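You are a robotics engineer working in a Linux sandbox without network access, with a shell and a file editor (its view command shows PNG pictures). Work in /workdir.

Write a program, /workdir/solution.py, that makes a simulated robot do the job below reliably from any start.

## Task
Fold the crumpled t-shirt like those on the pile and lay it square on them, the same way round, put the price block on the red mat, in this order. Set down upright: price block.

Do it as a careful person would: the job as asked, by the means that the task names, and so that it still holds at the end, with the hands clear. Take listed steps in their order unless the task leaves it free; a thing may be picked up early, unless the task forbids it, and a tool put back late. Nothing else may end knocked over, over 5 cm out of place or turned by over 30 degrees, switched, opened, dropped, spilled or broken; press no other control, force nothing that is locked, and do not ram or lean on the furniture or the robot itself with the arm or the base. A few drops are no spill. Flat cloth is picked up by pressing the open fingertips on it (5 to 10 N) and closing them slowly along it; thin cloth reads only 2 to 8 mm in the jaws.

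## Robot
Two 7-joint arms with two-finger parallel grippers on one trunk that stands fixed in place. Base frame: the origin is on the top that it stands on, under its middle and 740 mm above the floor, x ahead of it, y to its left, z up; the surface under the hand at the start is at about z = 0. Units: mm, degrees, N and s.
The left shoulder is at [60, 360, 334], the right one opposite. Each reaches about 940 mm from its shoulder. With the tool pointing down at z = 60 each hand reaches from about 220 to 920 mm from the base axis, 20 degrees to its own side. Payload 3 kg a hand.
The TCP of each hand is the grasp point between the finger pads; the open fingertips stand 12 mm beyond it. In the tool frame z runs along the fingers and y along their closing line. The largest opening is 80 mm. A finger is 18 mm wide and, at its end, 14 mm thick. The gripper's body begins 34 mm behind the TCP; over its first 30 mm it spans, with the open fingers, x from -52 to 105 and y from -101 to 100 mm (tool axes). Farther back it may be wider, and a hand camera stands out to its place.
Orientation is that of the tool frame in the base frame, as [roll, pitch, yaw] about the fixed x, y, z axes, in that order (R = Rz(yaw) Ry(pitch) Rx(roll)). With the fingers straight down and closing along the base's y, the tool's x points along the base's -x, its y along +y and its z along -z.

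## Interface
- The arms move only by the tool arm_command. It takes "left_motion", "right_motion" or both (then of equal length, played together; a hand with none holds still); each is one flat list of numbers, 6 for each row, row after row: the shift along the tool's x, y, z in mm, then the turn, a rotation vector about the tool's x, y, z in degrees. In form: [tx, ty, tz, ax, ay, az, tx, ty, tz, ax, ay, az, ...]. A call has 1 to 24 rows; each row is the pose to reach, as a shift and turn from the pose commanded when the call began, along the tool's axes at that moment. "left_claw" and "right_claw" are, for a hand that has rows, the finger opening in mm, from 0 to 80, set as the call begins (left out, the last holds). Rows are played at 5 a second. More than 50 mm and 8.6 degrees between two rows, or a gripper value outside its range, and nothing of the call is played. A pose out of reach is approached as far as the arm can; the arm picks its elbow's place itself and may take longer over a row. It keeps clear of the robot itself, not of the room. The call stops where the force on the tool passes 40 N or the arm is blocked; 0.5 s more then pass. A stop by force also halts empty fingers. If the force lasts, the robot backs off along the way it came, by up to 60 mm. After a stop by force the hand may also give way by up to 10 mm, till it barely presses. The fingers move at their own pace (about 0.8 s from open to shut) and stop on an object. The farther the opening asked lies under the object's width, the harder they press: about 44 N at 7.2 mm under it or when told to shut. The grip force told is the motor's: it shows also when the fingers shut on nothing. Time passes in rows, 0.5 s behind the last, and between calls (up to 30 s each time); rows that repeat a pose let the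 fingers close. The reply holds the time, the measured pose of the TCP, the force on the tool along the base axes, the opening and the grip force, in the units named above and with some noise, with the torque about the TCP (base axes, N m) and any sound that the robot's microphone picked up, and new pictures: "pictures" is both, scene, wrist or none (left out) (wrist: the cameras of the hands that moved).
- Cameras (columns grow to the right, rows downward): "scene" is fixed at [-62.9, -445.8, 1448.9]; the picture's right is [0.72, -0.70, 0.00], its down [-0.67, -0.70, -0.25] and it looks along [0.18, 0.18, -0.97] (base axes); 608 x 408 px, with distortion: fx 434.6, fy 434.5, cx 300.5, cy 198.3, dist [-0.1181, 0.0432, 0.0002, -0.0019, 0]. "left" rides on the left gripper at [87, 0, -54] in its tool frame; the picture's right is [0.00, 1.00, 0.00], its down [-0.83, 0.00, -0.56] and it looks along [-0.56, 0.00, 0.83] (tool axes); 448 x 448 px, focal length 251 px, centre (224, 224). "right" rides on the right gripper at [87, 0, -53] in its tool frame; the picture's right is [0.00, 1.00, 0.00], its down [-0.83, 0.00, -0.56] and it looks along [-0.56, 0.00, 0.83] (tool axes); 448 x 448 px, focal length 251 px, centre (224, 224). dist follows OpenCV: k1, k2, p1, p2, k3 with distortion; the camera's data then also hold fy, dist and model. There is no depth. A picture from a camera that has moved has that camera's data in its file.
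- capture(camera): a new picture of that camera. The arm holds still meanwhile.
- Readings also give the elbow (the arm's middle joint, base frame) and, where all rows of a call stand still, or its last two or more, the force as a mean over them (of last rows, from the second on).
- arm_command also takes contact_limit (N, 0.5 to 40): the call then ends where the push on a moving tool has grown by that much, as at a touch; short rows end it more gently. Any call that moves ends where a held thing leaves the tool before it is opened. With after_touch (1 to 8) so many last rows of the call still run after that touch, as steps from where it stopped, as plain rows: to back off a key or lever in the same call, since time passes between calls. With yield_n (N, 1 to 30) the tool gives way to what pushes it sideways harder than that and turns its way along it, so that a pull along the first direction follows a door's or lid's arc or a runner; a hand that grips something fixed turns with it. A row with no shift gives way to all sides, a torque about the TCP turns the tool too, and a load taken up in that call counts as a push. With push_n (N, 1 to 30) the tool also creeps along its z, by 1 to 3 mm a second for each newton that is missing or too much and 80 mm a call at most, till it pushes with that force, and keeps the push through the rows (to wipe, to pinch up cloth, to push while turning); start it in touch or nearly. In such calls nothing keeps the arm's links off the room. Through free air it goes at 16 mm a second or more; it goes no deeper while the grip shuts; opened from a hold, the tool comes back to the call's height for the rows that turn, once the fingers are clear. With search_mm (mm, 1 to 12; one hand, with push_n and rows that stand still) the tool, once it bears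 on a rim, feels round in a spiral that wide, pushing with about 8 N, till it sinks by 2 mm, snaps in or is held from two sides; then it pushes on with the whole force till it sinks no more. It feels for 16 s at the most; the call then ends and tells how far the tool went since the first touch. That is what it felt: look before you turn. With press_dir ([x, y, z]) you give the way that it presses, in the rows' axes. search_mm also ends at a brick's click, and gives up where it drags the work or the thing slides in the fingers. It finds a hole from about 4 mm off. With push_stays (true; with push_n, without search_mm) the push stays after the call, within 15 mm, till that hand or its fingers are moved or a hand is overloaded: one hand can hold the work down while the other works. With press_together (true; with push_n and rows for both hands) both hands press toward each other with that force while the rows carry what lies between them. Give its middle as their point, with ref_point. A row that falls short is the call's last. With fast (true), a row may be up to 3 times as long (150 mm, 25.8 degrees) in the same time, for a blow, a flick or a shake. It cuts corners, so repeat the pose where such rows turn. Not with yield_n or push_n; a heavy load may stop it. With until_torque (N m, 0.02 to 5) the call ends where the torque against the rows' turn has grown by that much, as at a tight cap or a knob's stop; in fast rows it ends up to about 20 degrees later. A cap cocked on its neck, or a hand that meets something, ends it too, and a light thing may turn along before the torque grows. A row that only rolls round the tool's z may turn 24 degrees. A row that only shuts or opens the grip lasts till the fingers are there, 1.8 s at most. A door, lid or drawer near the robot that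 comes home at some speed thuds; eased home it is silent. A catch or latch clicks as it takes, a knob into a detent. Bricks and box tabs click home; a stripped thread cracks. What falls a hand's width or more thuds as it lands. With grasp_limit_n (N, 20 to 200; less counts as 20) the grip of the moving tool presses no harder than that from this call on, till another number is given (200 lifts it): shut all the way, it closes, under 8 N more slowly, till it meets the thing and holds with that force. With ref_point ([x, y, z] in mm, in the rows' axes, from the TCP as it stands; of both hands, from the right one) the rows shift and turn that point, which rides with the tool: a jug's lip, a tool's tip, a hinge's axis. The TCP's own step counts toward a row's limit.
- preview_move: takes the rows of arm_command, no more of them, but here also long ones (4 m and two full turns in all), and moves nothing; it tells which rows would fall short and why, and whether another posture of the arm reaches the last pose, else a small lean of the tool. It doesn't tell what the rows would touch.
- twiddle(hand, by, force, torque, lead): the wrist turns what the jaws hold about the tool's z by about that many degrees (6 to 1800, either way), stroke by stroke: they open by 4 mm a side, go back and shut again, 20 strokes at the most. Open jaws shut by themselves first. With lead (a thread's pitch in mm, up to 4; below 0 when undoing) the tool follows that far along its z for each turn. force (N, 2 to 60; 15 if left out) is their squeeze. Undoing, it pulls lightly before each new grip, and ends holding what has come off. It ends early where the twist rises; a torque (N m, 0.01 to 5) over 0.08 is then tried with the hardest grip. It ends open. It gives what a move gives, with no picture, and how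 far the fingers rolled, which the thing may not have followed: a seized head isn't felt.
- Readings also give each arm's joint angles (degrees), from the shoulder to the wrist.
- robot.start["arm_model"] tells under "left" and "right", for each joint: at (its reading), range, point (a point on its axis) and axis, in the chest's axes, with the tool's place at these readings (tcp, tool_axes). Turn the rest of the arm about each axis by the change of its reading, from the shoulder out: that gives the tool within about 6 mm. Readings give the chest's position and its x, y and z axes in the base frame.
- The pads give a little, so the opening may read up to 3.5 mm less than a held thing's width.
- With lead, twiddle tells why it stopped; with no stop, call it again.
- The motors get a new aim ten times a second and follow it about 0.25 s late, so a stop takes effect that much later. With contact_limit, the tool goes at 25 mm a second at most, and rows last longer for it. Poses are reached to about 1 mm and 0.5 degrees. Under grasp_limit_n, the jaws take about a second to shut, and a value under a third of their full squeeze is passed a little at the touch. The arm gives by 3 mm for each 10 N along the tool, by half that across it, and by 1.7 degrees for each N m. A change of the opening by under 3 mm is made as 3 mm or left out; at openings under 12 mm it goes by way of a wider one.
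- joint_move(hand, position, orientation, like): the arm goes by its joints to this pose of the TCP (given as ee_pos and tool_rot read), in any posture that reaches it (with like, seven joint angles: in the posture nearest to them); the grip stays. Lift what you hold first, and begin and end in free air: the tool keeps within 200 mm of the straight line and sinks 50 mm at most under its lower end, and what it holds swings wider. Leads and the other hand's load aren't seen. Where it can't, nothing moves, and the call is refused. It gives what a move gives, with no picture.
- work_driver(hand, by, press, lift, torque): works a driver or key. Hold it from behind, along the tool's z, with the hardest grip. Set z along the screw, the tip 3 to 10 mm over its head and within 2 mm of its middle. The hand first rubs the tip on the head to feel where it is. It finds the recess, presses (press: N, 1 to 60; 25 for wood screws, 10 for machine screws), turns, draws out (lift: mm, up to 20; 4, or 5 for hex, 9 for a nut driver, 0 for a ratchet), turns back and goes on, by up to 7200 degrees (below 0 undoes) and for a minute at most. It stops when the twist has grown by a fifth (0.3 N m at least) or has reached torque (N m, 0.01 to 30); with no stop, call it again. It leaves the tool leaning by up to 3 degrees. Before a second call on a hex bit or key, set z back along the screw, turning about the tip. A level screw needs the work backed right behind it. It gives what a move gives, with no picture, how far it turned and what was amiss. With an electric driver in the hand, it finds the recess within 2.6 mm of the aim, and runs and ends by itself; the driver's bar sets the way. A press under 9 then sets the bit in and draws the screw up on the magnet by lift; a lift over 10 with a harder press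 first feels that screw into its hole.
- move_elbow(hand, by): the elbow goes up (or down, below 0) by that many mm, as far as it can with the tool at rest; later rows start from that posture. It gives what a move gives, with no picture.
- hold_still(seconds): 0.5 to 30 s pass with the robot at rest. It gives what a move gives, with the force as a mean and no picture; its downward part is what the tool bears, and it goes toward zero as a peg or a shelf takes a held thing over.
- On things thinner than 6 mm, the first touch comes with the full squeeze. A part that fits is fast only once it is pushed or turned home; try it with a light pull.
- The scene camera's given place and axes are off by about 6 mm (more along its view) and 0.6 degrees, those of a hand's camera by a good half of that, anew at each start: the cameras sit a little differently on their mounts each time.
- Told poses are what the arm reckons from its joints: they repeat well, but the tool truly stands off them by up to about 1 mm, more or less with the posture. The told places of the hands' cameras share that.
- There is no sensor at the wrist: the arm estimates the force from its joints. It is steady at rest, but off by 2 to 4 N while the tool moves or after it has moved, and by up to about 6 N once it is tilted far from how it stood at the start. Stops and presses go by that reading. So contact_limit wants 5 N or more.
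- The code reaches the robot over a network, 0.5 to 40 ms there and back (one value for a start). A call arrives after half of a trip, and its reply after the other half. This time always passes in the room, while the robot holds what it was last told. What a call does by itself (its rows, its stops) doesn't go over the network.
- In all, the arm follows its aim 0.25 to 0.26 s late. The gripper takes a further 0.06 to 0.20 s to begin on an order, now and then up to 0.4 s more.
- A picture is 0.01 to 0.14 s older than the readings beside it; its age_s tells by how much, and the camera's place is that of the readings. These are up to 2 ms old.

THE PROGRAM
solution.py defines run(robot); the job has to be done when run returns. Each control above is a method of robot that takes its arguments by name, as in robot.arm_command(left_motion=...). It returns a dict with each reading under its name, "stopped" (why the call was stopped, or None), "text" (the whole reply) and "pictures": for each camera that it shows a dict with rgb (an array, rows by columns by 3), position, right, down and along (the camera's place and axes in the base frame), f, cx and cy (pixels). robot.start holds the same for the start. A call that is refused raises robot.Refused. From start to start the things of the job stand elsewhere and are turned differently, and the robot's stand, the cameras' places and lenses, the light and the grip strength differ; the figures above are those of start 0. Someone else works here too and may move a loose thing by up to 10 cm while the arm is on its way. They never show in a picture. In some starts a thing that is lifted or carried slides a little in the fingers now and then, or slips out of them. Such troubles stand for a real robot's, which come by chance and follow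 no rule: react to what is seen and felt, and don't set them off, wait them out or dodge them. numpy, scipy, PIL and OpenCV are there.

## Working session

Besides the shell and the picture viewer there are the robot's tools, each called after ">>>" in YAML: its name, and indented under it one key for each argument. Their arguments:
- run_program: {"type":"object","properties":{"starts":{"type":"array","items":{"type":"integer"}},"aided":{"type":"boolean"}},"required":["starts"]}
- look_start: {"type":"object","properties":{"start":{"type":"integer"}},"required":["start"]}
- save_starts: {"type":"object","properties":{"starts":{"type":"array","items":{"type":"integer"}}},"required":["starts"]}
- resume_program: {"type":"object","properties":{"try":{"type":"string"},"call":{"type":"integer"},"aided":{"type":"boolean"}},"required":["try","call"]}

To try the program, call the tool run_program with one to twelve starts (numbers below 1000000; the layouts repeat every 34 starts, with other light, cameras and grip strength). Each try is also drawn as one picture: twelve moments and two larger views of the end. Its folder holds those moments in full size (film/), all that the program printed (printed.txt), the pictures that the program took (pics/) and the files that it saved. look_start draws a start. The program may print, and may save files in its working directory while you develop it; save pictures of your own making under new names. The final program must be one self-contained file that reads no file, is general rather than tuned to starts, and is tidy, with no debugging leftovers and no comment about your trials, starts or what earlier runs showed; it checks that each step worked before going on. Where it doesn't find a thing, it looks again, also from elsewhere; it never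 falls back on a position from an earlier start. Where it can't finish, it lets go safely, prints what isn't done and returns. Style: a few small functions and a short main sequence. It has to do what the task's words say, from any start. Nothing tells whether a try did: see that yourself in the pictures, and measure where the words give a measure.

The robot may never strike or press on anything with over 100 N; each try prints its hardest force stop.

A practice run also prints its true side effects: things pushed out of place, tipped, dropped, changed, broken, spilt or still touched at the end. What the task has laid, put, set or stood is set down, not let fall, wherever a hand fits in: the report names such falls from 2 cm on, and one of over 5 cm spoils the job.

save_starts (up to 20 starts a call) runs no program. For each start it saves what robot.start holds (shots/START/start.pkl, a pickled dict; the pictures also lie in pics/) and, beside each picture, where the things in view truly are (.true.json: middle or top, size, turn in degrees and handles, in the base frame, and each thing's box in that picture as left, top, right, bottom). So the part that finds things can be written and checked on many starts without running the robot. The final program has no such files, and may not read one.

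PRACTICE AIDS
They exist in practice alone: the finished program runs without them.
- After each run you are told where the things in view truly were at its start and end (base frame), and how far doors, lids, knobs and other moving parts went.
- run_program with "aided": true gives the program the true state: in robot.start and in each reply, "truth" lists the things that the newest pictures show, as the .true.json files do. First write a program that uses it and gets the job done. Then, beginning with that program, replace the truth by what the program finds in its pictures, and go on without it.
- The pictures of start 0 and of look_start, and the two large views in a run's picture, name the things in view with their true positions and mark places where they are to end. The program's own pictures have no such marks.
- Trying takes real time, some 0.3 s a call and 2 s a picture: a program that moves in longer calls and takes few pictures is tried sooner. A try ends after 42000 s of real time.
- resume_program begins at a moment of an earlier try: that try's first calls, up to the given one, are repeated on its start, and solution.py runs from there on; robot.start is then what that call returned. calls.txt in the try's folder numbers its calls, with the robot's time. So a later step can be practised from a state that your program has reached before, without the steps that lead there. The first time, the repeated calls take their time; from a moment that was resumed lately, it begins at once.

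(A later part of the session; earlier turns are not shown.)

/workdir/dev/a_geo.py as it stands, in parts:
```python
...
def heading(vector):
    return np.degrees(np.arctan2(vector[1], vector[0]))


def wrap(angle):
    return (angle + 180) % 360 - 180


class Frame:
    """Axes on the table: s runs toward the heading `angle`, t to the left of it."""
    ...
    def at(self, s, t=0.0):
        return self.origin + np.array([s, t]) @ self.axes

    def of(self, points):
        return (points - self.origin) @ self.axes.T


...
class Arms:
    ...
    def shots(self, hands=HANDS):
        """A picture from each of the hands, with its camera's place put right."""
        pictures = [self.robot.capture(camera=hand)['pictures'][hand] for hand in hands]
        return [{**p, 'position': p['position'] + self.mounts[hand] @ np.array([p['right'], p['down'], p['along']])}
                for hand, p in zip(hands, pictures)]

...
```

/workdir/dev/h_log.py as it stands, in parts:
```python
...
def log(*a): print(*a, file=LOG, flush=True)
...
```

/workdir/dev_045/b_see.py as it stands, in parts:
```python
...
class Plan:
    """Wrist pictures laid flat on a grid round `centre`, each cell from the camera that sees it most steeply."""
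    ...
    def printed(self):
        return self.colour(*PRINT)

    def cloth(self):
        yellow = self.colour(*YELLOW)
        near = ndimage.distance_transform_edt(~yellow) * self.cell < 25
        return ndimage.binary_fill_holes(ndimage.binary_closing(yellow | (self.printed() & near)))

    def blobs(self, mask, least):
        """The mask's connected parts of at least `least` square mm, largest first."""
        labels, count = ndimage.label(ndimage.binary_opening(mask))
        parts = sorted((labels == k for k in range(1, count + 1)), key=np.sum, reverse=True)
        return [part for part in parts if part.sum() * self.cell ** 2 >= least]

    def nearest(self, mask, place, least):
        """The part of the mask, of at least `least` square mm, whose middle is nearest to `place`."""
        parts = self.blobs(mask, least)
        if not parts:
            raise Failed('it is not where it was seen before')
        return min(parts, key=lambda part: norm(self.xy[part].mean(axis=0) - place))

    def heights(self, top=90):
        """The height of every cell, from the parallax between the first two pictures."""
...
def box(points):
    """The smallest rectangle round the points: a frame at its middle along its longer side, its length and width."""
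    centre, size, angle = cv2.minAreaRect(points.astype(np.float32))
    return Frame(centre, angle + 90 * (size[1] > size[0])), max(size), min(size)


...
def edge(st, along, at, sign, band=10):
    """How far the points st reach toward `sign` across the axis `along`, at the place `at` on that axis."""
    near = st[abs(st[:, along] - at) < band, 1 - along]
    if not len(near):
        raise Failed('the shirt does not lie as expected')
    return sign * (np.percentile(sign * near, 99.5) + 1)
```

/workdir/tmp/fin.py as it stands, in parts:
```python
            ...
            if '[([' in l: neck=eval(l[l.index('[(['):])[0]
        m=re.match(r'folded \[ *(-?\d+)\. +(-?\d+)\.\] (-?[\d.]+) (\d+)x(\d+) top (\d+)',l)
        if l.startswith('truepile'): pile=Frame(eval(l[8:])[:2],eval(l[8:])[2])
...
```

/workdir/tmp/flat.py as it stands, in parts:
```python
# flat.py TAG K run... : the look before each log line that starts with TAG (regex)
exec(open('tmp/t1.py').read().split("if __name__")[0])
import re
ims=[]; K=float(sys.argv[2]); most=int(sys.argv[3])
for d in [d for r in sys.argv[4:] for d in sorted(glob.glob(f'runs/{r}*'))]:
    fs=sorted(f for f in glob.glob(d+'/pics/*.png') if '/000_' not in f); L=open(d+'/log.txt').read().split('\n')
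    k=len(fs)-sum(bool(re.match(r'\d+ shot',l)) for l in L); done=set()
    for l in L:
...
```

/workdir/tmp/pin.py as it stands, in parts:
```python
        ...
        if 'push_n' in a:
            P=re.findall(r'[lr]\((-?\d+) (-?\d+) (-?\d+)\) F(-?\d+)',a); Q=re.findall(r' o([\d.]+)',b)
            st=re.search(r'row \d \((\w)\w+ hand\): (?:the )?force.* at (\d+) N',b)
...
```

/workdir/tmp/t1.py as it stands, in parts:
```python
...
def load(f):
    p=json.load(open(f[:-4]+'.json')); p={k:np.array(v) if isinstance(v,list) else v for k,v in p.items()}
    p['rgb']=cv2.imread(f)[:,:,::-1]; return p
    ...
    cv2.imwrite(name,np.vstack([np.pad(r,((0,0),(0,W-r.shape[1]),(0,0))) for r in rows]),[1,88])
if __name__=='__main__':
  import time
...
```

View /workdir/tmp/v.jpg

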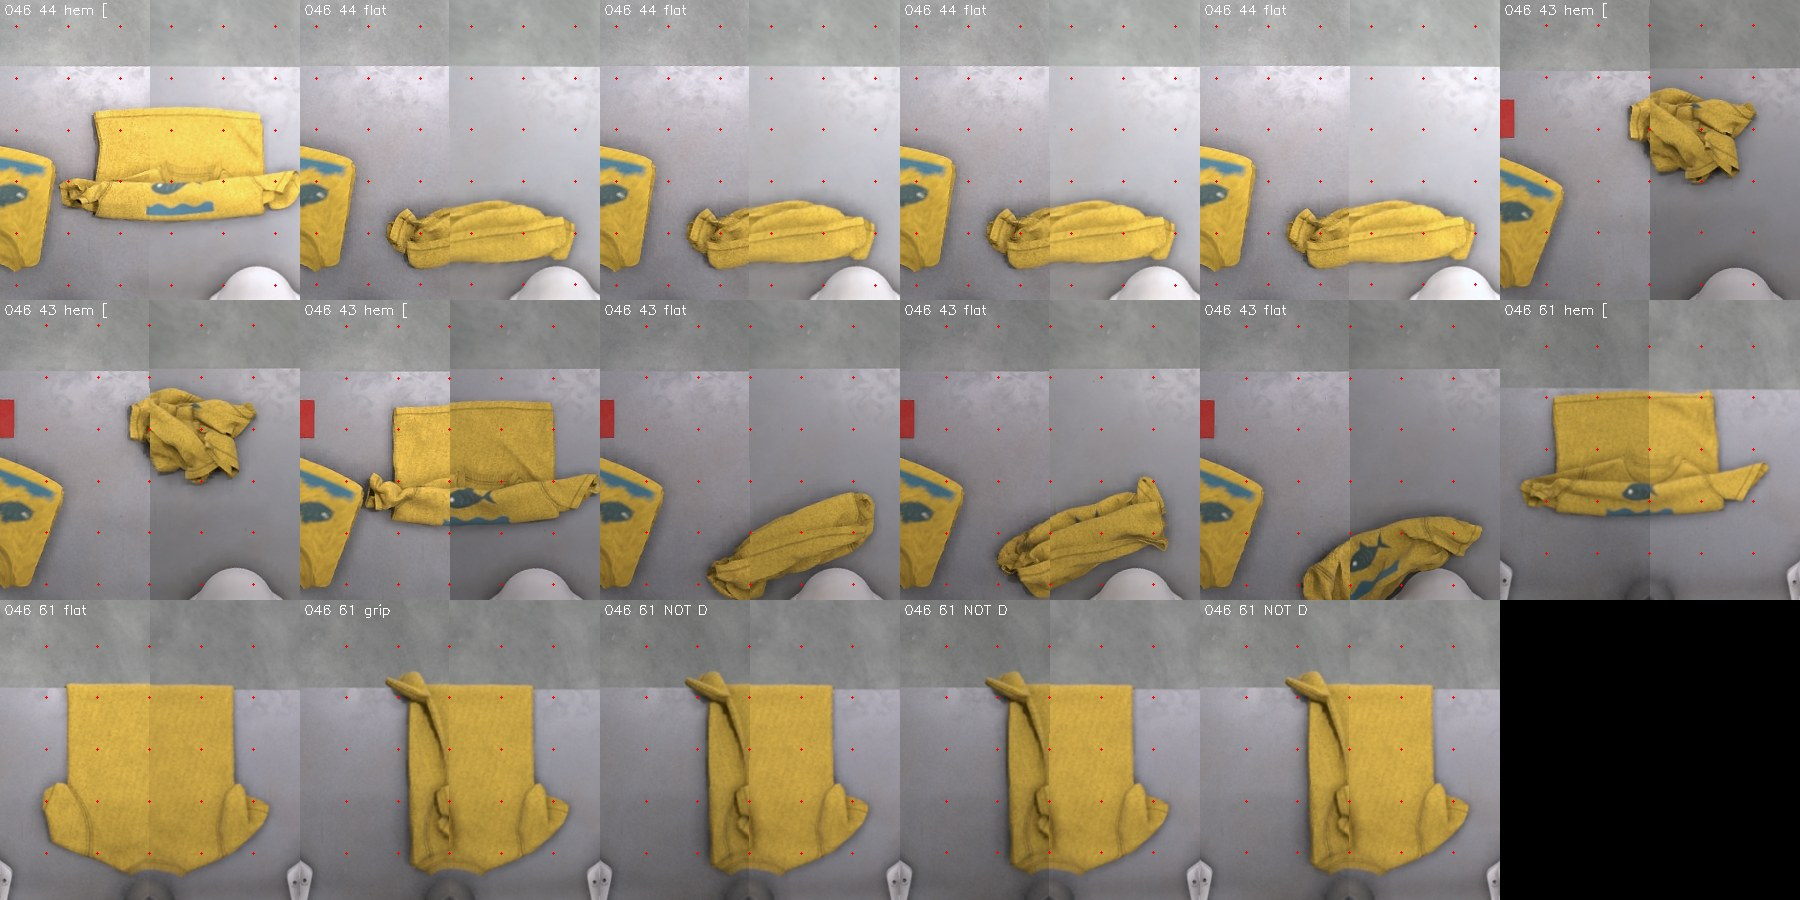

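```bash
cd /workdir; grep -c . runs/046_start41/calls.txt; sed -n '160,161p' runs/046_start41/calls.txt | cut -c1-300; cat > tmp/land.py <<'E'
# land.py RUN.. : where the print says that the shirt landed, against the pile as measured
exec(open('tmp/t1.py').read().split("if __name__")[0])
import re
def printpose(pl,c):
    m=pl.blobs(pl.printed()&(norm(pl.xy-c,axis=2)<150),500)
    B=[box(pl.xy[b]) for b in m]; k=int(np.argmax([b[1] for b in B])); wave=pl.xy[m[k]]
    fish=pl.xy[m[1 if k==0 else 0]].mean(0); w=wave.mean(0); u=np.linalg.eigh(np.cov(wave.T))[1][:,0]; u*=np.sign(u@(fish-w))
    return Frame(w,heading(u))
for d in [d for r in sys.argv[1:] for d in sorted(glob.glob(f'runs/{r}*'))]:
    L=open(d+'/log.txt').read().split('\n'); fs=sorted(f for f in glob.glob(d+'/pics/*.png') if '/000_' not in f); k=len(fs)-sum(bool(re.match(r'\d+ shot',l)) for l in L); F=[]; dr=None; M={'left':[0,0,0],'right':[0,0,0]}; ops=[]
    for i,l in enumerate(L):
        if l.startswith('site'): M=eval(l[l.index('{'):])
        if re.match(r'\d+ shot',l): k+=1
        m=re.match(r'folded \[ *(-?\d+)\. +(-?\d+)\.\] (-?[\d.]+) (\d+)x(\d+) top (\d+)',l)
        if m: F.append((k,list(map(float,m.groups()))))
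        if l.startswith('draw'):
            dr=(len(F),l); ops=[x for x in L[i:i+16] if ' arm ' in x]
    if not dr or len(F)<=dr[0] or F[-1][1][5]<50: continue
    def plan(f,z):
        P=[]
        for n in fs[f[0]-2:f[0]]:
            p=load(n); p['position']=p['position']+np.array(M['left' if 'left' in n[-9:] else 'right'])@np.array([p['right'],p['down'],p['along']]); P.append(p)
        return Plan(P,np.array(f[1][:2]),170,z=z)
    a,b=F[dr[0]-1],F[dr[0]]; pile=[f for f in F[:dr[0]] if f[1][5]>29 and norm(np.subtract(f[1][:2],b[1][:2]))<60][-1][1]; pile=Frame(pile[:2],pile[2]); pk=Frame(a[1][:2],a[1][2])
    pa,pb=printpose(plan(a,a[1][5]-6),pk.origin),printpose(plan(b,b[1][5]-6),pile.origin)
    to=lambda p: pile.of(pb.at(*pa.of(p)))
    g=np.array(list(map(float,re.findall(r'-?\d+',dr[1])))); pull=g[0]; e=to(pk.at(*g[1:3]))-g[1:3]
    pl=plan(b,b[1][5]-8); H=pl.heights(110); top=pl.blobs(pl.cloth()&(H>b[1][5]-17),8000)[0]; st=pile.of(pl.xy[top])
    o=[min(map(float,re.findall(r' o([\d.]+)',x))) for x in ops[:3]]; Fz=re.findall(r'F(-?\d+) o%s'%o[1],ops[1])
    print(d[5:].replace('_start',' '),'pull %4d'%pull,'centre',to(pk.origin).round(),'turn %3.0f'%wrap(pb.angle-pa.angle+pk.angle-pile.angle),'grip err along/left',Frame((0,0),pull).of(e).round(),'| top s',np.percentile(st[:,0],[1,99]).round(),'t',np.percentile(st[:,1],[1,99]).round(),'o',o[1:],Fz)
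E
python3 tmp/land.py 045 046
```

```text
191
160 336.3 s arm_command
161 338.6 s arm_commandTraceback (most recent call last):
  File "/workdir/tmp/land.py", line 25, in <module>
    pa,pb=printpose(plan(a,a[1][5]-6),pk.origin),printpose(plan(b,b[1][5]-6),pile.origin)
                                                 ~~~~~~~~~^^^^^^^^^^^^^^^^^^^^^^^^^^^^^^^
  File "/workdir/tmp/land.py", line 7, in printpose
    fish=pl.xy[m[1 if k==0 else 0]].mean(0); w=wave.mean(0); u=np.linalg.eigh(np.cov(wave.T))[1][:,0]; u*=np.sign(u@(fish-w))
               ~^^^^^^^^^^^^^^^^^^
IndexError: list index out of range
```

```bash
cd /workdir; python3 - <<'E'
s=open('tmp/land.py').read()
s=s.replace("m=pl.blobs(pl.printed()&(norm(pl.xy-c,axis=2)<150),500)","m=pl.blobs(pl.printed()&(norm(pl.xy-c,axis=2)<150),200)")
s=s.replace("fish=pl.xy[m[1 if k==0 else 0]].mean(0);","fish=c;")
open('tmp/land.py','w').write(s)
E
python3 tmp/land.py 045 046
```

```text
045 19 pull -108 centre [  4. -13.] turn  -7 grip err along/left [12.  1.] | top s [-94. 107.] t [-98.  91.] o [8.1, 7.8] ['2']
045 33 pull  -87 centre [ 7. -7.] turn  -4 grip err along/left [8. 2.] | top s [-101.  100.] t [-96.  98.] o [4.3, 4.2] ['6']
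045 5 pull  -84 centre [ 5. -6.] turn  -5 grip err along/left [ 8. -0.] | top s [-101.  100.] t [-96.  91.] o [4.5, 4.4] ['5']
045 6 pull -142 centre [-19.   1.] turn   1 grip err along/left [ 14. -10.] | top s [-125.   86.] t [-83. 101.] o [7.7, 7.7] ['1']
046 35 pull -147 centre [-10. -15.] turn  -4 grip err along/left [17.  1.] | top s [-113.   93.] t [-99.  86.] o [7.7, 7.4] ['3']
046 40 pull -142 centre [ -8. -17.] turn  -1 grip err along/left [17.  8.] | top s [-112.   95.] t [-98.  85.] o [4.5, 4.5] ['3']
046 41 pull  153 centre [ 3. 34.] turn  12 grip err along/left [ 14. -13.] | top s [-97. 114.] t [-75. 114.] o [6.6, 6.6] ['4']
046 49 pull -147 centre [-14. -10.] turn   1 grip err along/left [17.  2.] | top s [-116.   92.] t [-90.  95.] o [6.7, 6.6] ['3']
046 51 pull  153 centre [ 5. 43.] turn  15 grip err along/left [ 14. -16.] | top s [-102.  115.] t [-73. 120.] o [7.4, 7.4] ['3']
```

```bash
cd /workdir; cat > tmp/hf.py <<'E'
exec(open('tmp/t1.py').read().split("if __name__")[0])
import re
ims=[]
for d in [d for r in sys.argv[1:] for d in sorted(glob.glob(f'runs/{r}*'))]:
    L=open(d+'/log.txt').read().split('\n'); fs=sorted(f for f in glob.glob(d+'/pics/*.png') if '/000_' not in f); k=len(fs)-sum(bool(re.match(r'\d+ shot',l)) for l in L)
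    def ld(n):
        p=load(n); p['position']=p['position']+np.array(M['left' if 'left' in n[-9:] else 'right'])@np.array([p['right'],p['down'],p['along']]); return p
    st=None
    for i,l in enumerate(L):
        if l.startswith('site'): M=eval(l[l.index('{'):])
        if re.match(r'\d+ shot',l): k+=1
        m=re.match(r'strip \[ *(-?\d+)\. +(-?\d+)\.\] (-?[\d.]+)',l)
        if m and st is None:
            v=list(map(float,m.groups())); hem=Frame(v[:2],v[2]); pl=Plan([ld(f) for f in fs[k-2:k]],hem.at(200),300); pts=pl.xy[pl.nearest(pl.cloth(),hem.at(200),15000)]; st=hem.of(pts)
            print(d[5:],[(s,int(edge(st,0,s,1)),int(edge(st,0,s,-1))) for s in (20,50,120,210,300,370)],end=' ')
            tr=[x for x in L[:i] if ' shot' in x and '[([' in x][-1]; t=eval(tr[tr.index('[(['):])[0]; print('true hem t',hem.of(np.array(t[0])[:2,:2]).round()[:,1],'neck',hem.of(np.array(t[1][:2])).round(),end=' ')
        if l.startswith('stage False') and st is not None:
            f=[x for x in L[:i] if x.startswith('folded')][-1]; tr=[x for x in L[:i] if ' shot' in x and '[([' in x][-1]; t=eval(tr[tr.index('[(['):])[0]
            print('-> hem',hem.of(np.array(t[0])[:2,:2]).round()[:,1],'neck',hem.of(np.array(t[1][:2])).round(),f[-16:-7]); break
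    else:
        if st is not None: print()
E
python3 tmp/hf.py 045 046 | cut -c1-260; grep -n -E '^(folded|draw)|^13[0-9] ' runs/046_start55/log.txt | tail -14 | cut -c1-100; grep ^site runs/046_start55/log.txt
```

```text
045_start19 [(20, 88, -93), (50, 89, -92), (120, 90, -89), (210, 88, -87), (300, 88, -87), (370, 87, -86)] true hem t [-37.  24.] neck [432.  -9.] -> hem [-36.  23.] neck [ 29. -19.] 4 209x179
045_start2 [(20, 94, -94), (50, 94, -95), (120, 92, -94), (210, 93, -92), (300, 93, -86), (370, 93, -90)] true hem t [-30.  35.] neck [427.   1.] -> hem [-27.  33.] neck [ 8. -4.] 0 211x185
045_start24 [(20, 90, -94), (50, 92, -93), (120, 91, -91), (210, 91, -87), (300, 89, -77), (370, 89, -72)] true hem t [-40.  41.] neck [429. -11.] -> hem [-37.  35.] neck [ -2. -24.] 0 219x193
045_start33 [(20, 97, -96), (50, 97, -96), (120, 95, -94), (210, 95, -90), (300, 91, -85), (370, 92, -84)] true hem t [-43.  31.] neck [429.  -4.] -> hem [-40.  28.] neck [-11. -22.] 6 230x190
045_start5 [(20, 89, -90), (50, 90, -89), (120, 89, -89), (210, 88, -87), (300, 89, -86), (370, 91, -86)] true hem t [-28.  30.] neck [424.  -1.] -> hem [-18.  30.] neck [ 4. -9.] 5 214x180
045_start6 [(20, 92, -93), (50, 91, -92), (120, 92, -87), (210, 86, -83), (300, 87, -78), (370, 89, -77)] true hem t [-45.  35.] neck [428.   5.] -> hem [-39.  26.] neck [-20. -12.] 2 231x180
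045_start7 [(20, 92, -92), (50, 91, -93), (120, 93, -94), (210, 94, -93), (300, 91, -87), (370, 88, -87)] true hem t [-34.  35.] neck [432.  -8.] -> hem [-27.  32.] neck [ -7. -12.] 2 219x187
046_start35 [(20, 90, -91), (50, 90, -91), (120, 89, -90), (210, 88, -87), (300, 88, -85), (370, 87, -84)] true hem t [-45.  34.] neck [436.  -8.] -> hem [-39.  32.] neck [-8. -9.] 0 220x186
046_start36 [(20, 97, -97), (50, 98, -97), (120, 95, -96), (210, 93, -92), (300, 94, -84), (370, 95, -84)] true hem t [-47.  57.] neck [427.  22.] -> hem [-40.  43.] neck [-5.  8.] 0 216x198
046_start40 [(20, 97, -98), (50, 98, -97), (120, 95, -93), (210, 88, -91), (300, 78, -93), (370, 74, -95)] true hem t [-48.  33.] neck [436. -14.] -> hem [-33.  22.] neck [-5.  1.] 2 224x188
046_start41 [(20, 92, -93), (50, 93, -92), (120, 92, -89), (210, 91, -80), (300, 86, -77), (370, 85, -74)] true hem t [-37.  33.] neck [427.   3.] -> hem [-37.  33.] neck [ -4. -13.] 3 213x181
046_start49 [(20, 89, -88), (50, 89, -90), (120, 88, -89), (210, 83, -84), (300, 83, -84), (370, 82, -85)] true hem t [-47.  35.] neck [429.  -4.] -> hem [-30.  36.] neck [-5. -2.] 0 212x184
046_start51 [(20, 91, -91), (50, 91, -91), (120, 88, -89), (210, 88, -84), (300, 86, -78), (370, 85, -74)] true hem t [-50.  28.] neck [430.  -2.] -> hem [-40.  26.] neck [36. -7.] 3 209x178
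046_start55 [(20, 92, -94), (50, 94, -93), (120, 93, -92), (210, 93, -92), (300, 87, -91), (370, 86, -93)] true hem t [-41.  36.] neck [435. -15.] -> hem [-35.  28.] neck [ 35. -14.] 4 211x187
139:folded [185. 594.] -174.8 226x185 top 34
145:folded [262. -99.] -104.4 211x187 top 28
152:130 arm 8 push_n t=266.6 real=1962  l(330 640 480) F2 o79.9 j-37,0,135,-11 r(268 -54 22) F9 o79.
153:131 arm 21 push_n t=271.3 real=2106  l(330 640 480) F2 o79.9 j-37,0,135,-11 r(372 330 22) F9 o79
154:132 arm 3  t=272.4 real=2128  l(330 640 480) F2 o79.9 j-37,0,135,-11 r(371 330 98) F0 o79.9 j55,
155:133 joi 0 r t=277.5 real=2139  l(330 640 480) F1 o79.9 j-37,0,135,-11 r(330 -640 480) F2 o79.9 j
156:134 joi 0 l t=281.8 real=2147  l(373 294 330) F2 o79.9 j-31,-4,147,5 r(330 -640 480) F2 o79.9 j-
157:135 shot left [([[243, 277, 14], [250, 342, 9], [298, 393, 26], [364, 257, 9]], [221.0, 298.0, 8
158:136 joi 0 l t=283.0 real=2151  l(348 370 330) F2 o79.9 j-37,0,151,3 r(330 -640 480) F2 o79.9 j-3
159:137 shot left [([[243, 277, 14], [250, 342, 9], [298, 393, 26], [364, 257, 9]], [221.0, 298.0, 8
160:folded [323. 316.] -174.3 222x185 top 26
162:draw -69 [ 36. -61.] 52
164:138 joi 0 l t=285.7 real=2158  l(270 396 122) F3 o79.9 j-7,-12,164,12 r(330 -640 480) F2 o79.9 j
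178:folded [181. 505.] -90.0 368x230 top 46
site 519.0 [287. -10.] [90.  0.] 0.0 [[392.0, 668.0]] {'left': [0.6, 0.5, 6.5], 'right': [2.3, -1.7, 7.0]}
```

```bash
cd /workdir && ls && wc -l dev/*.py && cat dev/mk.sh && cat dev/a_geo.py
```

```text
__pycache__
dev
dev_023
dev_029
dev_031
dev_039
dev_043
dev_045
pics
runs
shots
solution.py
start0
tmp
  350 dev/a_geo.py
  130 dev/b_see.py
  599 dev/c_steps.py
   51 dev/h_log.py
   38 dev/kin.py
   21 dev/main.py
    1 dev/model.py
   39 dev/r0.py
   26 dev/r1.py
   28 dev/r2.py
   19 dev/r3.py
   11 dev/r4.py
    6 dev/r5.py
   32 dev/r6.py
    3 dev/r7.py
   41 dev/r7lib.py
   19 dev/r8.py
   19 dev/r9.py
 1433 total
#!/bin/sh
# mk.sh runfile : builds solution.py for practice
cd /workdir; cat dev/a_geo.py dev/b_see.py dev/c_steps.py dev/h_log.py "$@" > solution.py; python3 -m py_compile solution.py
"""Fold the crumpled t-shirt, lay it on the pile, and put the price block on the red mat.

A station holds a pose for one hand or both. A hand's pose is (x, y, z, yaw, lean x, lean y): yaw is the heading that its camera looks toward,
the jaws close across it, and the fingers lean from straight down by so many degrees toward x and y.
"""
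from contextlib import suppress
from itertools import permutations, product

import cv2
import numpy as np
from numpy.linalg import norm
from scipy import ndimage
from scipy.optimize import least_squares
from scipy.spatial.transform import Rotation

HANDS = ('left', 'right')
SIDE = {'left': 1, 'right': -1}
SHOULDER = {hand: np.array([60.0, 360.0 * SIDE[hand]]) for hand in HANDS}
POLE = np.zeros(2)      # the camera pole on the robot's trunk
TIP = 12                # mm from the TCP to the fingertips
UPPER, FORE = 326.6, 392.8          # lengths of the upper arm and the forearm
KINKS = (14.6, 12.1)                # how far each of them is cranked, in degrees
# The joint angles to keep within; the second keeps the elbows from reaching far behind the robot.
JOINTS = np.array([(-150, 150), (-52, 90), (-1, 1), (60, 164), (-1, 1), (-20, 170), (-200, 110)]).T
# Balls that enclose a hand, in its tool frame, and the radii of these and of the balls on the wrist and forearm.
HAND = np.array([(0, -68, -67), (0, 68, -67), (82, 0, -60), (0, 0, -67), (0, 0, -135), (0, 0, -215)])
RADII = np.array([40, 40, 35, 42, 52, 62, 62, 55, 58, 66, 80])
BEHIND, AHEAD = -255, 675           # no part of an arm goes farther back or ahead than this
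TABLE = (740, 1040)                 # the table's depth, and how far to the side it is used
PADS = np.array([0, 31.5, 104.9])           # the finger pads' place before a rightly mounted hand camera
FINGER_ROW = 284        # the hand's own fingers fill a wrist picture from this row on
# The feet of the pole and of the arms, as circles.
FEET = [((0, 0), 50)] + [((x, y * side), radius) for x, y, radius in ((60, 360, 73), (60, 435, 18), (-20, 360, 84)) for side in (1, -1)]
# Colours, as lowest hue, highest hue and least saturation.
YELLOW, PRINT, WOOD, RED = (36, 65, 0.42), (150, 215, 0.2), (14, 35, 0.22), (345, 372, 0.4)
BLOCK, MAT = (60, 30, 34), (110, 75, 3)     # length, width and height
LENGTH = 437                                # the flat shirt's, with its collar
STRIP = np.array([425, 189])                # the shirt with both sides folded in
RIM = np.array([p for p in product(np.linspace(-0.5, 0.5, 9), repeat=2) if max(map(abs, p)) == 0.5])


class Failed(Exception):
    """A step did not work."""


# ---------------------------------------------------------------- geometry

def way(angle):
    return np.array([np.cos(np.radians(angle)), np.sin(np.radians(angle))])


def heading(vector):
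    return np.degrees(np.arctan2(vector[1], vector[0]))


def wrap(angle):
    return (angle + 180) % 360 - 180


class Frame:
    """Axes on the table: s runs toward the heading `angle`, t to the left of it."""

    def __init__(self, origin, angle):
        self.origin, self.angle = np.array(origin, float), angle
        self.axes = np.array([way(angle), way(angle + 90)])

    def at(self, s, t=0.0):
        return self.origin + np.array([s, t]) @ self.axes

    def of(self, points):
        return (points - self.origin) @ self.axes.T


def route(start, goal, bend=None, count=8):
    """Frames from one frame to another, on a curve that leans toward the place `bend`."""
    bend = (start.origin + goal.origin) / 2 if bend is None else bend
    return [Frame((1 - k) ** 2 * start.origin + 2 * k * (1 - k) * bend + k ** 2 * goal.origin,
                  start.angle + k * wrap(goal.angle - start.angle)) for k in np.linspace(0, 1, count)]


def cramp(places, least):
    """How much nearer than `least` these places for a hand are to the pole or an arm's foot."""
    return np.maximum(least - norm(np.array(places)[:, None] - [POLE, *SHOULDER.values()], axis=2), 0).sum()


def rotation(pose):
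    upright = Rotation.from_euler('xz', pose[..., [3, 3]] * [0, 1] + 180, degrees=True)
    return Rotation.from_rotvec(pose[..., [5, 4, 4]] * [1, -1, 0], degrees=True) * upright


def raised(station, by):
    return {hand: pose + [0, 0, by, 0, 0, 0] for hand, pose in station.items()}


def apart(a, b):
    """How far two poses are apart, counted in steps of 12 mm or 4 degrees."""
    return max(norm(a[:3] - b[:3]) / 12, np.degrees((rotation(a).inv() * rotation(b)).magnitude()) / 4)


def wrist_turn(hand, xy, yaw):
    """The yaw equal to `yaw` that lies nearest the middle of the wrist's range at xy."""
    middle = heading(xy - SHOULDER[hand]) - 45 * SIDE[hand]
    return middle + wrap(yaw - middle)


def ring(point, centre, least, most=np.inf):
    """The nearest place to `point` that is between least and most from `centre`."""
    distance = norm(point - centre) + 1e-9
    return centre + (point - centre) * np.clip(distance, least, most) / distance


def skeleton(hand, poses):
    """For each pose, roughly: the joint angles with the elbow straight up, and the middles of the arm's balls."""
    tool, shoulder = rotation(poses).as_matrix(), np.r_[SHOULDER[hand], 334]
    balls = poses[:, None, :3] + HAND @ tool.transpose(0, 2, 1)
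    top = poses[:, :3] - 207 * tool[:, :, 2] - shoulder
    turn = heading(top.T)
    pitch = heading([-tool[:, 2, 2], (tool[:, :2, 2].T * way(turn)).sum(axis=0)])
    wrist = np.array([norm(top[:, :2], axis=1), top[:, 2]]) - 88 * way(pitch)
    reach = np.clip(norm(wrist, axis=0), 100, 715)
    lift = heading(wrist) + np.degrees(np.arccos((UPPER ** 2 + reach ** 2 - FORE ** 2) / (2 * UPPER * reach)))
    bend = np.degrees(np.arccos((reach ** 2 - UPPER ** 2 - FORE ** 2) / (2 * UPPER * FORE))) + sum(KINKS) + reach - norm(wrist, axis=0)
    tilt, elbow = 90 - KINKS[0] - lift, UPPER * way(lift)
    arm = []
    for part, inward in ((0, 0), (0.05, 70), (0.3, 35), (0.6, 0), (1, 0)):
        out, up = wrist + part * (elbow - wrist)
        arm.append(shoulder + np.r_[out * way(turn) + inward * way(turn - 90 * SIDE[hand]), [up]].T)
    joints = [-SIDE[hand] * turn, tilt, 0 * turn, bend, 0 * turn, 180 - pitch - tilt - bend, SIDE[hand] * (poses[:, 3] - turn)]
    return np.transpose(joints), np.hstack([balls, np.stack(arm, axis=1)])


def faults(poses):
    """For rows of poses: how far, in mm, the arms would pass each of their limits or cut into each other or what is round them."""
    parts, bodies = [], []
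    for hand, rows in poses.items():
        joints, balls = skeleton(hand, np.atleast_2d(rows))
        parts += [2.5 * abs(joints - np.clip(joints, *JOINTS)), 3 * (RADII + 15 - balls[..., 2]), 3 * (RADII + balls[..., 0] - AHEAD),
                  RADII - balls[..., 0] + BEHIND, RADII + 35 - norm(balls[..., :2] - POLE, axis=-1)]
        parts += [np.minimum(RADII + (80 if owner == hand else 94) - norm(balls[..., :2] - foot, axis=-1), 430 - balls[..., 2])
                  for owner, foot in SHOULDER.items()]
        bodies.append(balls)
    if len(bodies) == 2:
        parts.append((RADII[:, None] + RADII + 35 - norm(bodies[0][:, :, None] - bodies[1][:, None], axis=-1)).max(axis=2))
    return np.maximum(np.hstack(parts), 0)


def strain(poses):
    return norm(faults(poses), axis=1).max()


def eased(stations, level=0):
    """The stations with the hands leaned as little and as evenly as frees them of strain.

    At the first `level` stations no lean along a closing line is added, so that both fingertips still reach the table.
    """
    plain = np.array([list(station.values()) for station in stations])
    axes = np.stack([way(plain[..., 3] + quarter) for quarter in (0, 90)])
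    axes[1, :, :level] = 0

    def posed(leans):
        added = np.einsum('...sha,axsh->...shx', leans, axes)
        return plain + np.concatenate([np.zeros(added.shape[:-1] + (4,)), added], axis=-1)

    def misfits(rows):
        leans = rows.reshape(len(rows), len(plain), -1, 2)
        poses = posed(leans).reshape(-1, *plain.shape[1:])
        parts = faults(dict(zip(stations[0], poses.transpose(1, 0, 2)))), leans * [0.5, 1.2], np.diff(leans, axis=1)
        return np.hstack([part.reshape(len(rows), -1) for part in parts])

    size = 2 * plain[..., 0].size
    best = least_squares(lambda x: misfits(x[None])[0], np.zeros(size), lambda x: (misfits(x + np.eye(size)) - misfits(x[None])).T,
                         bounds=(-42, 42), x_scale=10, ftol=0.003, max_nfev=15).x
    return [dict(zip(stations[0], poses)) for poses in posed(best.reshape(len(plain), -1, 2))]


def leaned(station):
    return eased([station])[0]


def divided(stations, step):
    """Rows through the stations (each a pose for every hand), at most `step` mm and 8 degrees apart."""
    rows = []
    for a, b in zip(stations, stations[1:]):
        count = max(max(norm(b[h][:3] - a[h][:3]) / step, norm(b[h][3:] - a[h][3:]) / 7.5, 1) for h in b)
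        count = int(np.ceil(count))
        rows += [{h: a[h] + (b[h] - a[h]) * i / count for h in b} for i in range(1, count + 1)]
    return rows


def swing(hand, start, goal):
    """Poses on the way that a hand takes round its shoulder when the arm goes by its joints."""
    ends = [pose[:2] - SHOULDER[hand] for pose in (start, goal)]
    poses = np.linspace(start, goal, 16)
    poses[:, :2] = SHOULDER[hand] + (np.linspace(*map(norm, ends), 16) * way(np.linspace(*map(heading, ends), 16))).T
    return poses


def rest(hand):
    return np.array([330, 640 * SIDE[hand], 480, -90 * SIDE[hand], 0, 15 * SIDE[hand]], float)


def over(station, by=100):
    """The station raised, its hands drawn away from each other, from the pole and from the other arm's foot."""
    station = raised(station, by)
    middle, spread = np.mean([pose[:2] for pose in station.values()], axis=0), 100 * (len(station) - 1)
    for _, (hand, pose) in product(range(3), station.items()):
        pose[:2] = ring(ring(ring(pose[:2], middle, spread), SHOULDER[hand] * [1, -1], 260), POLE, 215)
    return leaned(station)


# ---------------------------------------------------------------- the arms

class Arms:
    def __init__(self, robot):
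        self.robot, self.reading, self.claws = robot, robot.start, {}
        self.mounts = {hand: mount_error(robot.start['pictures'][hand]) for hand in HANDS}

    def shots(self, hands=HANDS):
        """A picture from each of the hands, with its camera's place put right."""
        pictures = [self.robot.capture(camera=hand)['pictures'][hand] for hand in hands]
        return [{**p, 'position': p['position'] + self.mounts[hand] @ np.array([p['right'], p['down'], p['along']])}
                for hand, p in zip(hands, pictures)]

    def pose(self, hand):
        turn = Rotation.from_euler('xyz', self.reading[hand + '_tool_rot'], degrees=True)
        fingers = turn.apply([0, 0, 1])
        lean = way(heading(fingers)) * np.degrees(np.arccos(np.clip(-fingers[2], -1, 1)))
        upright = Rotation.from_rotvec([-lean[1], lean[0], 0], degrees=True) * turn
        place = np.array(self.reading[hand + '_ee_pos'], float)
        return np.r_[place, wrist_turn(hand, place[:2], heading(upright.apply([-1, 0, 0]))), lean]

    def poses(self, hands=HANDS):
        return {hand: self.pose(hand) for hand in hands}

    def opening(self, hand):
        return self.reading[hand + '_opening']

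    def holds(self, hand):
        return self.claws.get(hand + '_claw') == 0 and self.opening(hand) > 1.2

    def motions(self, rows):
        """The rows as arm_command takes them: shifts and turns along the tools' present axes."""
        result = {}
        for hand, now in self.poses(rows[0]).items():
            back = rotation(now).inv()
            shifts = back.apply([row[hand][:3] - now[:3] for row in rows])
            turns = np.array([(back * rotation(row[hand])).as_rotvec(degrees=True) for row in rows])
            for last, turn in zip(turns, turns[1:]):
                if norm(turn - last) > 180:
                    turn -= 360 * turn / norm(turn)
            result[hand + '_motion'] = np.hstack([shifts, turns]).ravel().tolist()
        return result

    def can(self, stations):
        some = [stations[i] for i in np.unique(np.linspace(0, len(stations) - 1, 24).round().astype(int))]
        return 'short' not in self.robot.preview_move(**self.motions(some))['text']

    def play(self, rows, claw=None, **options):
        """Play the rows; tell whether the hands got to the last one."""
        claws = {} if claw is None else {
            hand + '_claw': float(min(width, 80)) for hand, width in zip(rows[0], np.broadcast_to(claw, len(rows[0])))}
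        self.claws.update(claws)
        for first in range(0, len(rows), 24):
            part = rows[first:first + 24]
            self.reading = self.robot.arm_command(**self.motions(part), **claws, **options)
            if self.reading['stopped'] or any(apart(self.pose(h), pose) > 1 for h, pose in part[-1].items()):
                return False
        return True

    def move(self, stations, step=45, **options):
        if not self.play(divided([self.poses(stations[0])] + stations, step), **options):
            raise Failed('an arm did not get there: %s' % (self.reading['stopped'] or 'out of reach'))

    def travel(self, goal):
        """Take the hands to the goal one at a time, by their joints. One that has no goal, or is in the way, goes to rest."""
        goal = {hand: goal.get(hand, rest(hand)) for hand in HANDS}
        orders = [[(a, first), (b, second), (b, goal[b]), (a, goal[a])] for a, b in permutations(HANDS)
                  for first, second in ((goal[a], goal[b]), (rest(a), goal[b]), (rest(a), rest(b)))]
        for order in sorted(orders, key=self.crowding):
            with suppress(self.robot.Refused):
                if all(self.reach(hand, pose) for hand, pose in order):
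                    return
        raise Failed('there is no free way for the arms')

    def draw_in(self):
        """Bring a hand that is far out in toward its shoulder, so that it sweeps no wide arc."""
        for hand, pose in self.poses().items():
            if norm(pose[:2] - SHOULDER[hand]) > 480:
                with suppress(self.robot.Refused):
                    self.reach(hand, np.r_[ring(pose[:2], SHOULDER[hand], 0, 430), max(pose[2], 400), pose[3], 0, 0])

    def crowding(self, order):
        now, total = self.poses(), 0
        for hand, pose in order:
            if abs(pose - now[hand]).max() > 3:
                total += 5 + strain({**{h: np.tile(p, (16, 1)) for h, p in now.items()}, hand: swing(hand, now[hand], pose)})
            now[hand] = pose
        return total

    def reach(self, hand, pose):
        if abs(pose - self.pose(hand)).max() > 3:
            self.reading = self.robot.joint_move(
                hand=hand, position=pose[:3].tolist(), orientation=rotation(pose).as_euler('xyz', degrees=True).tolist(),
                like=skeleton(hand, pose[None])[0][0].tolist())
        return abs(pose - self.pose(hand)).max() < 8

    def jaws(self, hands, width, **options):
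        self.play([self.poses(hands)], claw=width, **options)

    def let_go(self):
        """Lower what a hand still holds until it touches, open the jaws and lift the hands."""
        holding = list(filter(self.holds, HANDS))
        for z, options in ((140, {}), (20, {'contact_limit': 8})) if holding else ():
            now = self.poses(holding)
            low = leaned({hand: np.r_[pose[:2], min(pose[2], z), pose[3:]] for hand, pose in now.items()})
            self.play(divided([now, low], 30), **options)
        self.jaws(HANDS, 80)
        now = {hand: pose for hand, pose in self.poses().items() if pose[2] < 200}
        if now:
            self.play(divided([now, over(now)], 35))

    def start_on(self, ways):
        """Hover over the start of the easiest of the ways that the arms can follow, and return its stations."""
        for _, stations in sorted(ways, key=lambda option: option[0])[:4]:
            with suppress(Failed):
                self.travel(over(stations[0]))
                if self.can(stations + [over(stations[-1])]):
                    return stations
        raise Failed('the arms cannot reach there')


def ways_along(tracks, level=1):
    """The ways to share out tracks among the hands; each is a measure of its effort and a list of stations.

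    A track is a list of (x, y, z, closing direction, lean toward it). At its first `level` points both fingertips touch down.
    """
    options = []
    for hands, flips in product(permutations(HANDS, len(tracks)), product((90, -90), repeat=len(tracks))):
        yaws = [wrist_turn(h, t[0][:2], t[0][3] + flip) - t[0][3] for h, t, flip in zip(hands, tracks, flips)]
        stations = eased([{h: np.r_[p[:3], p[3] + yaw, p[4] * way(p[3])] for h, p, yaw in zip(hands, points, yaws)}
                          for points in zip(*tracks)], level)
        rows = divided([over(stations[0])] + stations + [over(stations[-1])], 30)
        rows = {hand: np.array([row[hand] for row in rows]) for hand in hands}
        worst = strain(rows)
        effort = worst + sum(norm(stations[0][h][4:]) + norm(rows[h][:, 4:], axis=1).max()
                             + 0.04 * norm(rows[h][0, :2] - SHOULDER[h]) for h in hands) / 2
        options.append((effort, worst, stations, (hands[0][0], flips)))
    options.sort(key=lambda option: option[0])
    log('  ways', [(o[3], round(o[0]), round(o[1])) for o in options[:3]], why(options[0][2]))
    return [(effort, stations) for effort, worst, stations, _ in options if worst < 70]
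```

```bash
cd /workdir && cat dev/b_see.py
```

```text
# ---------------------------------------------------------------- seeing

def balanced(picture):
    """The picture's colours as floats, with the grey of the table made neutral."""
    rgb = picture['rgb'].astype(np.float32) + 1
    grey = rgb[:FINGER_ROW][(rgb.min(2) > 0.75 * rgb.max(2))[:FINGER_ROW]]
    white = np.median(grey, axis=0) if len(grey) > 2000 else np.ones(3, np.float32)
    return rgb * (white.mean() / white / 256)


def project(picture, points):
    offset = points - np.array(picture['position'])
    depth = np.maximum(offset @ np.array(picture['along']), 1e-3)
    return [(picture['f'] * (offset @ np.array(picture[axis])) / depth + picture[centre]).astype(np.float32)
            for axis, centre in (('right', 'cx'), ('down', 'cy'))]


def mount_error(picture):
    """How far a hand's camera sits from its told place, along its own axes, going by the pads of the open jaws."""
    light = np.log(5 + cv2.GaussianBlur(picture['rgb'].astype(np.float32).mean(axis=2), None, 0.8))
    pads = []
    for half in (light, light[:, ::-1]):
        tip, face = np.clip(-np.gradient(half, axis=0), -0.2, 0.2), np.clip(np.gradient(half, axis=1), -0.2, 0.2)
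        fit = sum(tip[282:322, 105 - k:150 - k] + face[283 + k:323 + k, 105:150] for k in range(10, 27))
        pads.append(np.add(np.unravel_index(cv2.GaussianBlur(fit, None, 1).argmax(), fit.shape), (282, 105)) - 223.5)
    (row_a, column_a), (row_b, column_b) = pads
    seen = np.array([column_a - column_b, row_a + row_b, 2 * picture['f']]) * 40 / -(column_a + column_b)
    return (PADS - seen) * (norm(PADS - seen) < 12)


class Plan:
    """Wrist pictures laid flat on a grid round `centre`, each cell from the camera that sees it most steeply."""

    def __init__(self, pictures, centre, half, cell=2.0, z=3.0):
        self.cell, self.pictures = cell, pictures
        axes = [np.arange(-extent, extent, cell) for extent in np.broadcast_to(half, 2)]
        self.xy = np.stack(np.meshgrid(*axes, indexing='ij'), axis=-1) + centre
        self.rgb, least = np.zeros(self.xy.shape[:2] + (3,), np.float32), np.full(self.xy.shape[:2], np.inf)
        for picture in pictures:
            rgb, seen = self.laid(picture, balanced(picture), z)
            slant = norm(self.xy - picture['position'][:2], axis=2) / picture['position'][2]
            better = seen & (slant < least)
            self.rgb[better], least[better] = rgb[better], slant[better]
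        self.seen = np.isfinite(least)
        self.hue, self.saturation, self.value = cv2.split(cv2.cvtColor(self.rgb, cv2.COLOR_RGB2HSV))

    def laid(self, picture, image, z):
        u, v = project(picture, np.dstack([self.xy, np.broadcast_to(z, self.xy.shape[:2])]))
        return cv2.remap(image, u, v, cv2.INTER_LINEAR), (u > 0) & (u < image.shape[1] - 1) & (v > 0) & (v < FINGER_ROW)

    def colour(self, low, high, saturation):
        return ((self.hue - low) % 360 < high - low) & (self.saturation > saturation) & (self.value > 0.05)

    def printed(self):
        return self.colour(*PRINT)

    def cloth(self):
        yellow = self.colour(*YELLOW)
        near = ndimage.distance_transform_edt(~yellow) * self.cell < 25
        return ndimage.binary_fill_holes(ndimage.binary_closing(yellow | (self.printed() & near)))

    def blobs(self, mask, least):
        """The mask's connected parts of at least `least` square mm, largest first."""
        labels, count = ndimage.label(ndimage.binary_opening(mask))
        parts = sorted((labels == k for k in range(1, count + 1)), key=np.sum, reverse=True)
        return [part for part in parts if part.sum() * self.cell ** 2 >= least]

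    def nearest(self, mask, place, least):
        """The part of the mask, of at least `least` square mm, whose middle is nearest to `place`."""
        parts = self.blobs(mask, least)
        if not parts:
            raise Failed('it is not where it was seen before')
        return min(parts, key=lambda part: norm(self.xy[part].mean(axis=0) - place))

    def heights(self, top=90):
        """The height of every cell, from the parallax between the first two pictures."""
        greys = [np.log(balanced(picture)[:, :, :2].mean(axis=2)) for picture in self.pictures[:2]]
        fine = [np.tanh(12 * (cv2.GaussianBlur(g, None, 0.7) - cv2.GaussianBlur(g, None, 3))) for g in greys]
        levels, window, scores = np.arange(-6.0, top, 1.5), 5 / self.cell, []
        for z in levels:
            a, b = (self.laid(picture, image, z)[0] for picture, image in zip(self.pictures, fine))
            ab, aa, bb = (cv2.GaussianBlur(term, None, window) for term in (a * b, a * a, b * b))
            scores.append(ab / np.sqrt(aa * bb + 1e-6))
        return ndimage.median_filter(levels[np.argmax(scores, axis=0)], 3)

    def lobes(self, mask):
        """The parts that stick out of the mask's rounded bulk."""
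        core = ndimage.distance_transform_edt(mask) * self.cell >= 50
        beyond = ndimage.distance_transform_edt(~core) * self.cell - 50
        return [(part, self.xy[part & (beyond > beyond[part].max() / 2)].mean(axis=0))
                for part in self.blobs(mask & (beyond > 4), 300)]


def front_edge(pictures):
    """How far ahead the table ends: where the colour changes most along a line across it."""
    plan = Plan(pictures, (530, 0), (210, 200), z=0)
    steps = norm(np.median(np.diff(np.log(cv2.GaussianBlur(plan.rgb, None, 1) + 0.02), axis=0), axis=1), axis=1)
    log('front', [(plan.xy[i, 0, 0] + 1, round(float(steps[i]), 3)) for i in np.argsort(-steps) if steps[i] == steps[max(0, i - 6):i + 7].max()][:3])
    return plan.xy[steps.argmax(), 0, 0] + 1


def box(points):
    """The smallest rectangle round the points: a frame at its middle along its longer side, its length and width."""
    centre, size, angle = cv2.minAreaRect(points.astype(np.float32))
    return Frame(centre, angle + 90 * (size[1] > size[0])), max(size), min(size)


def hem_frame(points, angle, depth, cell=2.0):
    """A frame in the middle of the cloth's square end, facing about `angle`; its width, and how square it is."""
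    best = None
    for turn in np.arange(-40, 40.5, 0.5):
        frame = Frame((0, 0), angle + turn)
        st = frame.of(points)
        start = np.partition(st[:, 0], 20)[20]
        across = st[st[:, 0] < start + depth, 1]
        low, high = np.percentile(across, [0.3, 99.7])
        fill = len(across) * cell ** 2 / (depth * (high - low + 2 * cell))
        if best is None or fill > best[2]:
            best = Frame(frame.at(start, (low + high) / 2), frame.angle), high - low + 2 * cell, fill
    return best


def edge(st, along, at, sign, band=10):
    """How far the points st reach toward `sign` across the axis `along`, at the place `at` on that axis."""
    near = st[abs(st[:, along] - at) < band, 1 - along]
    if not len(near):
        raise Failed('the shirt does not lie as expected')
    return sign * (np.percentile(sign * near, 99.5) + 1)
```

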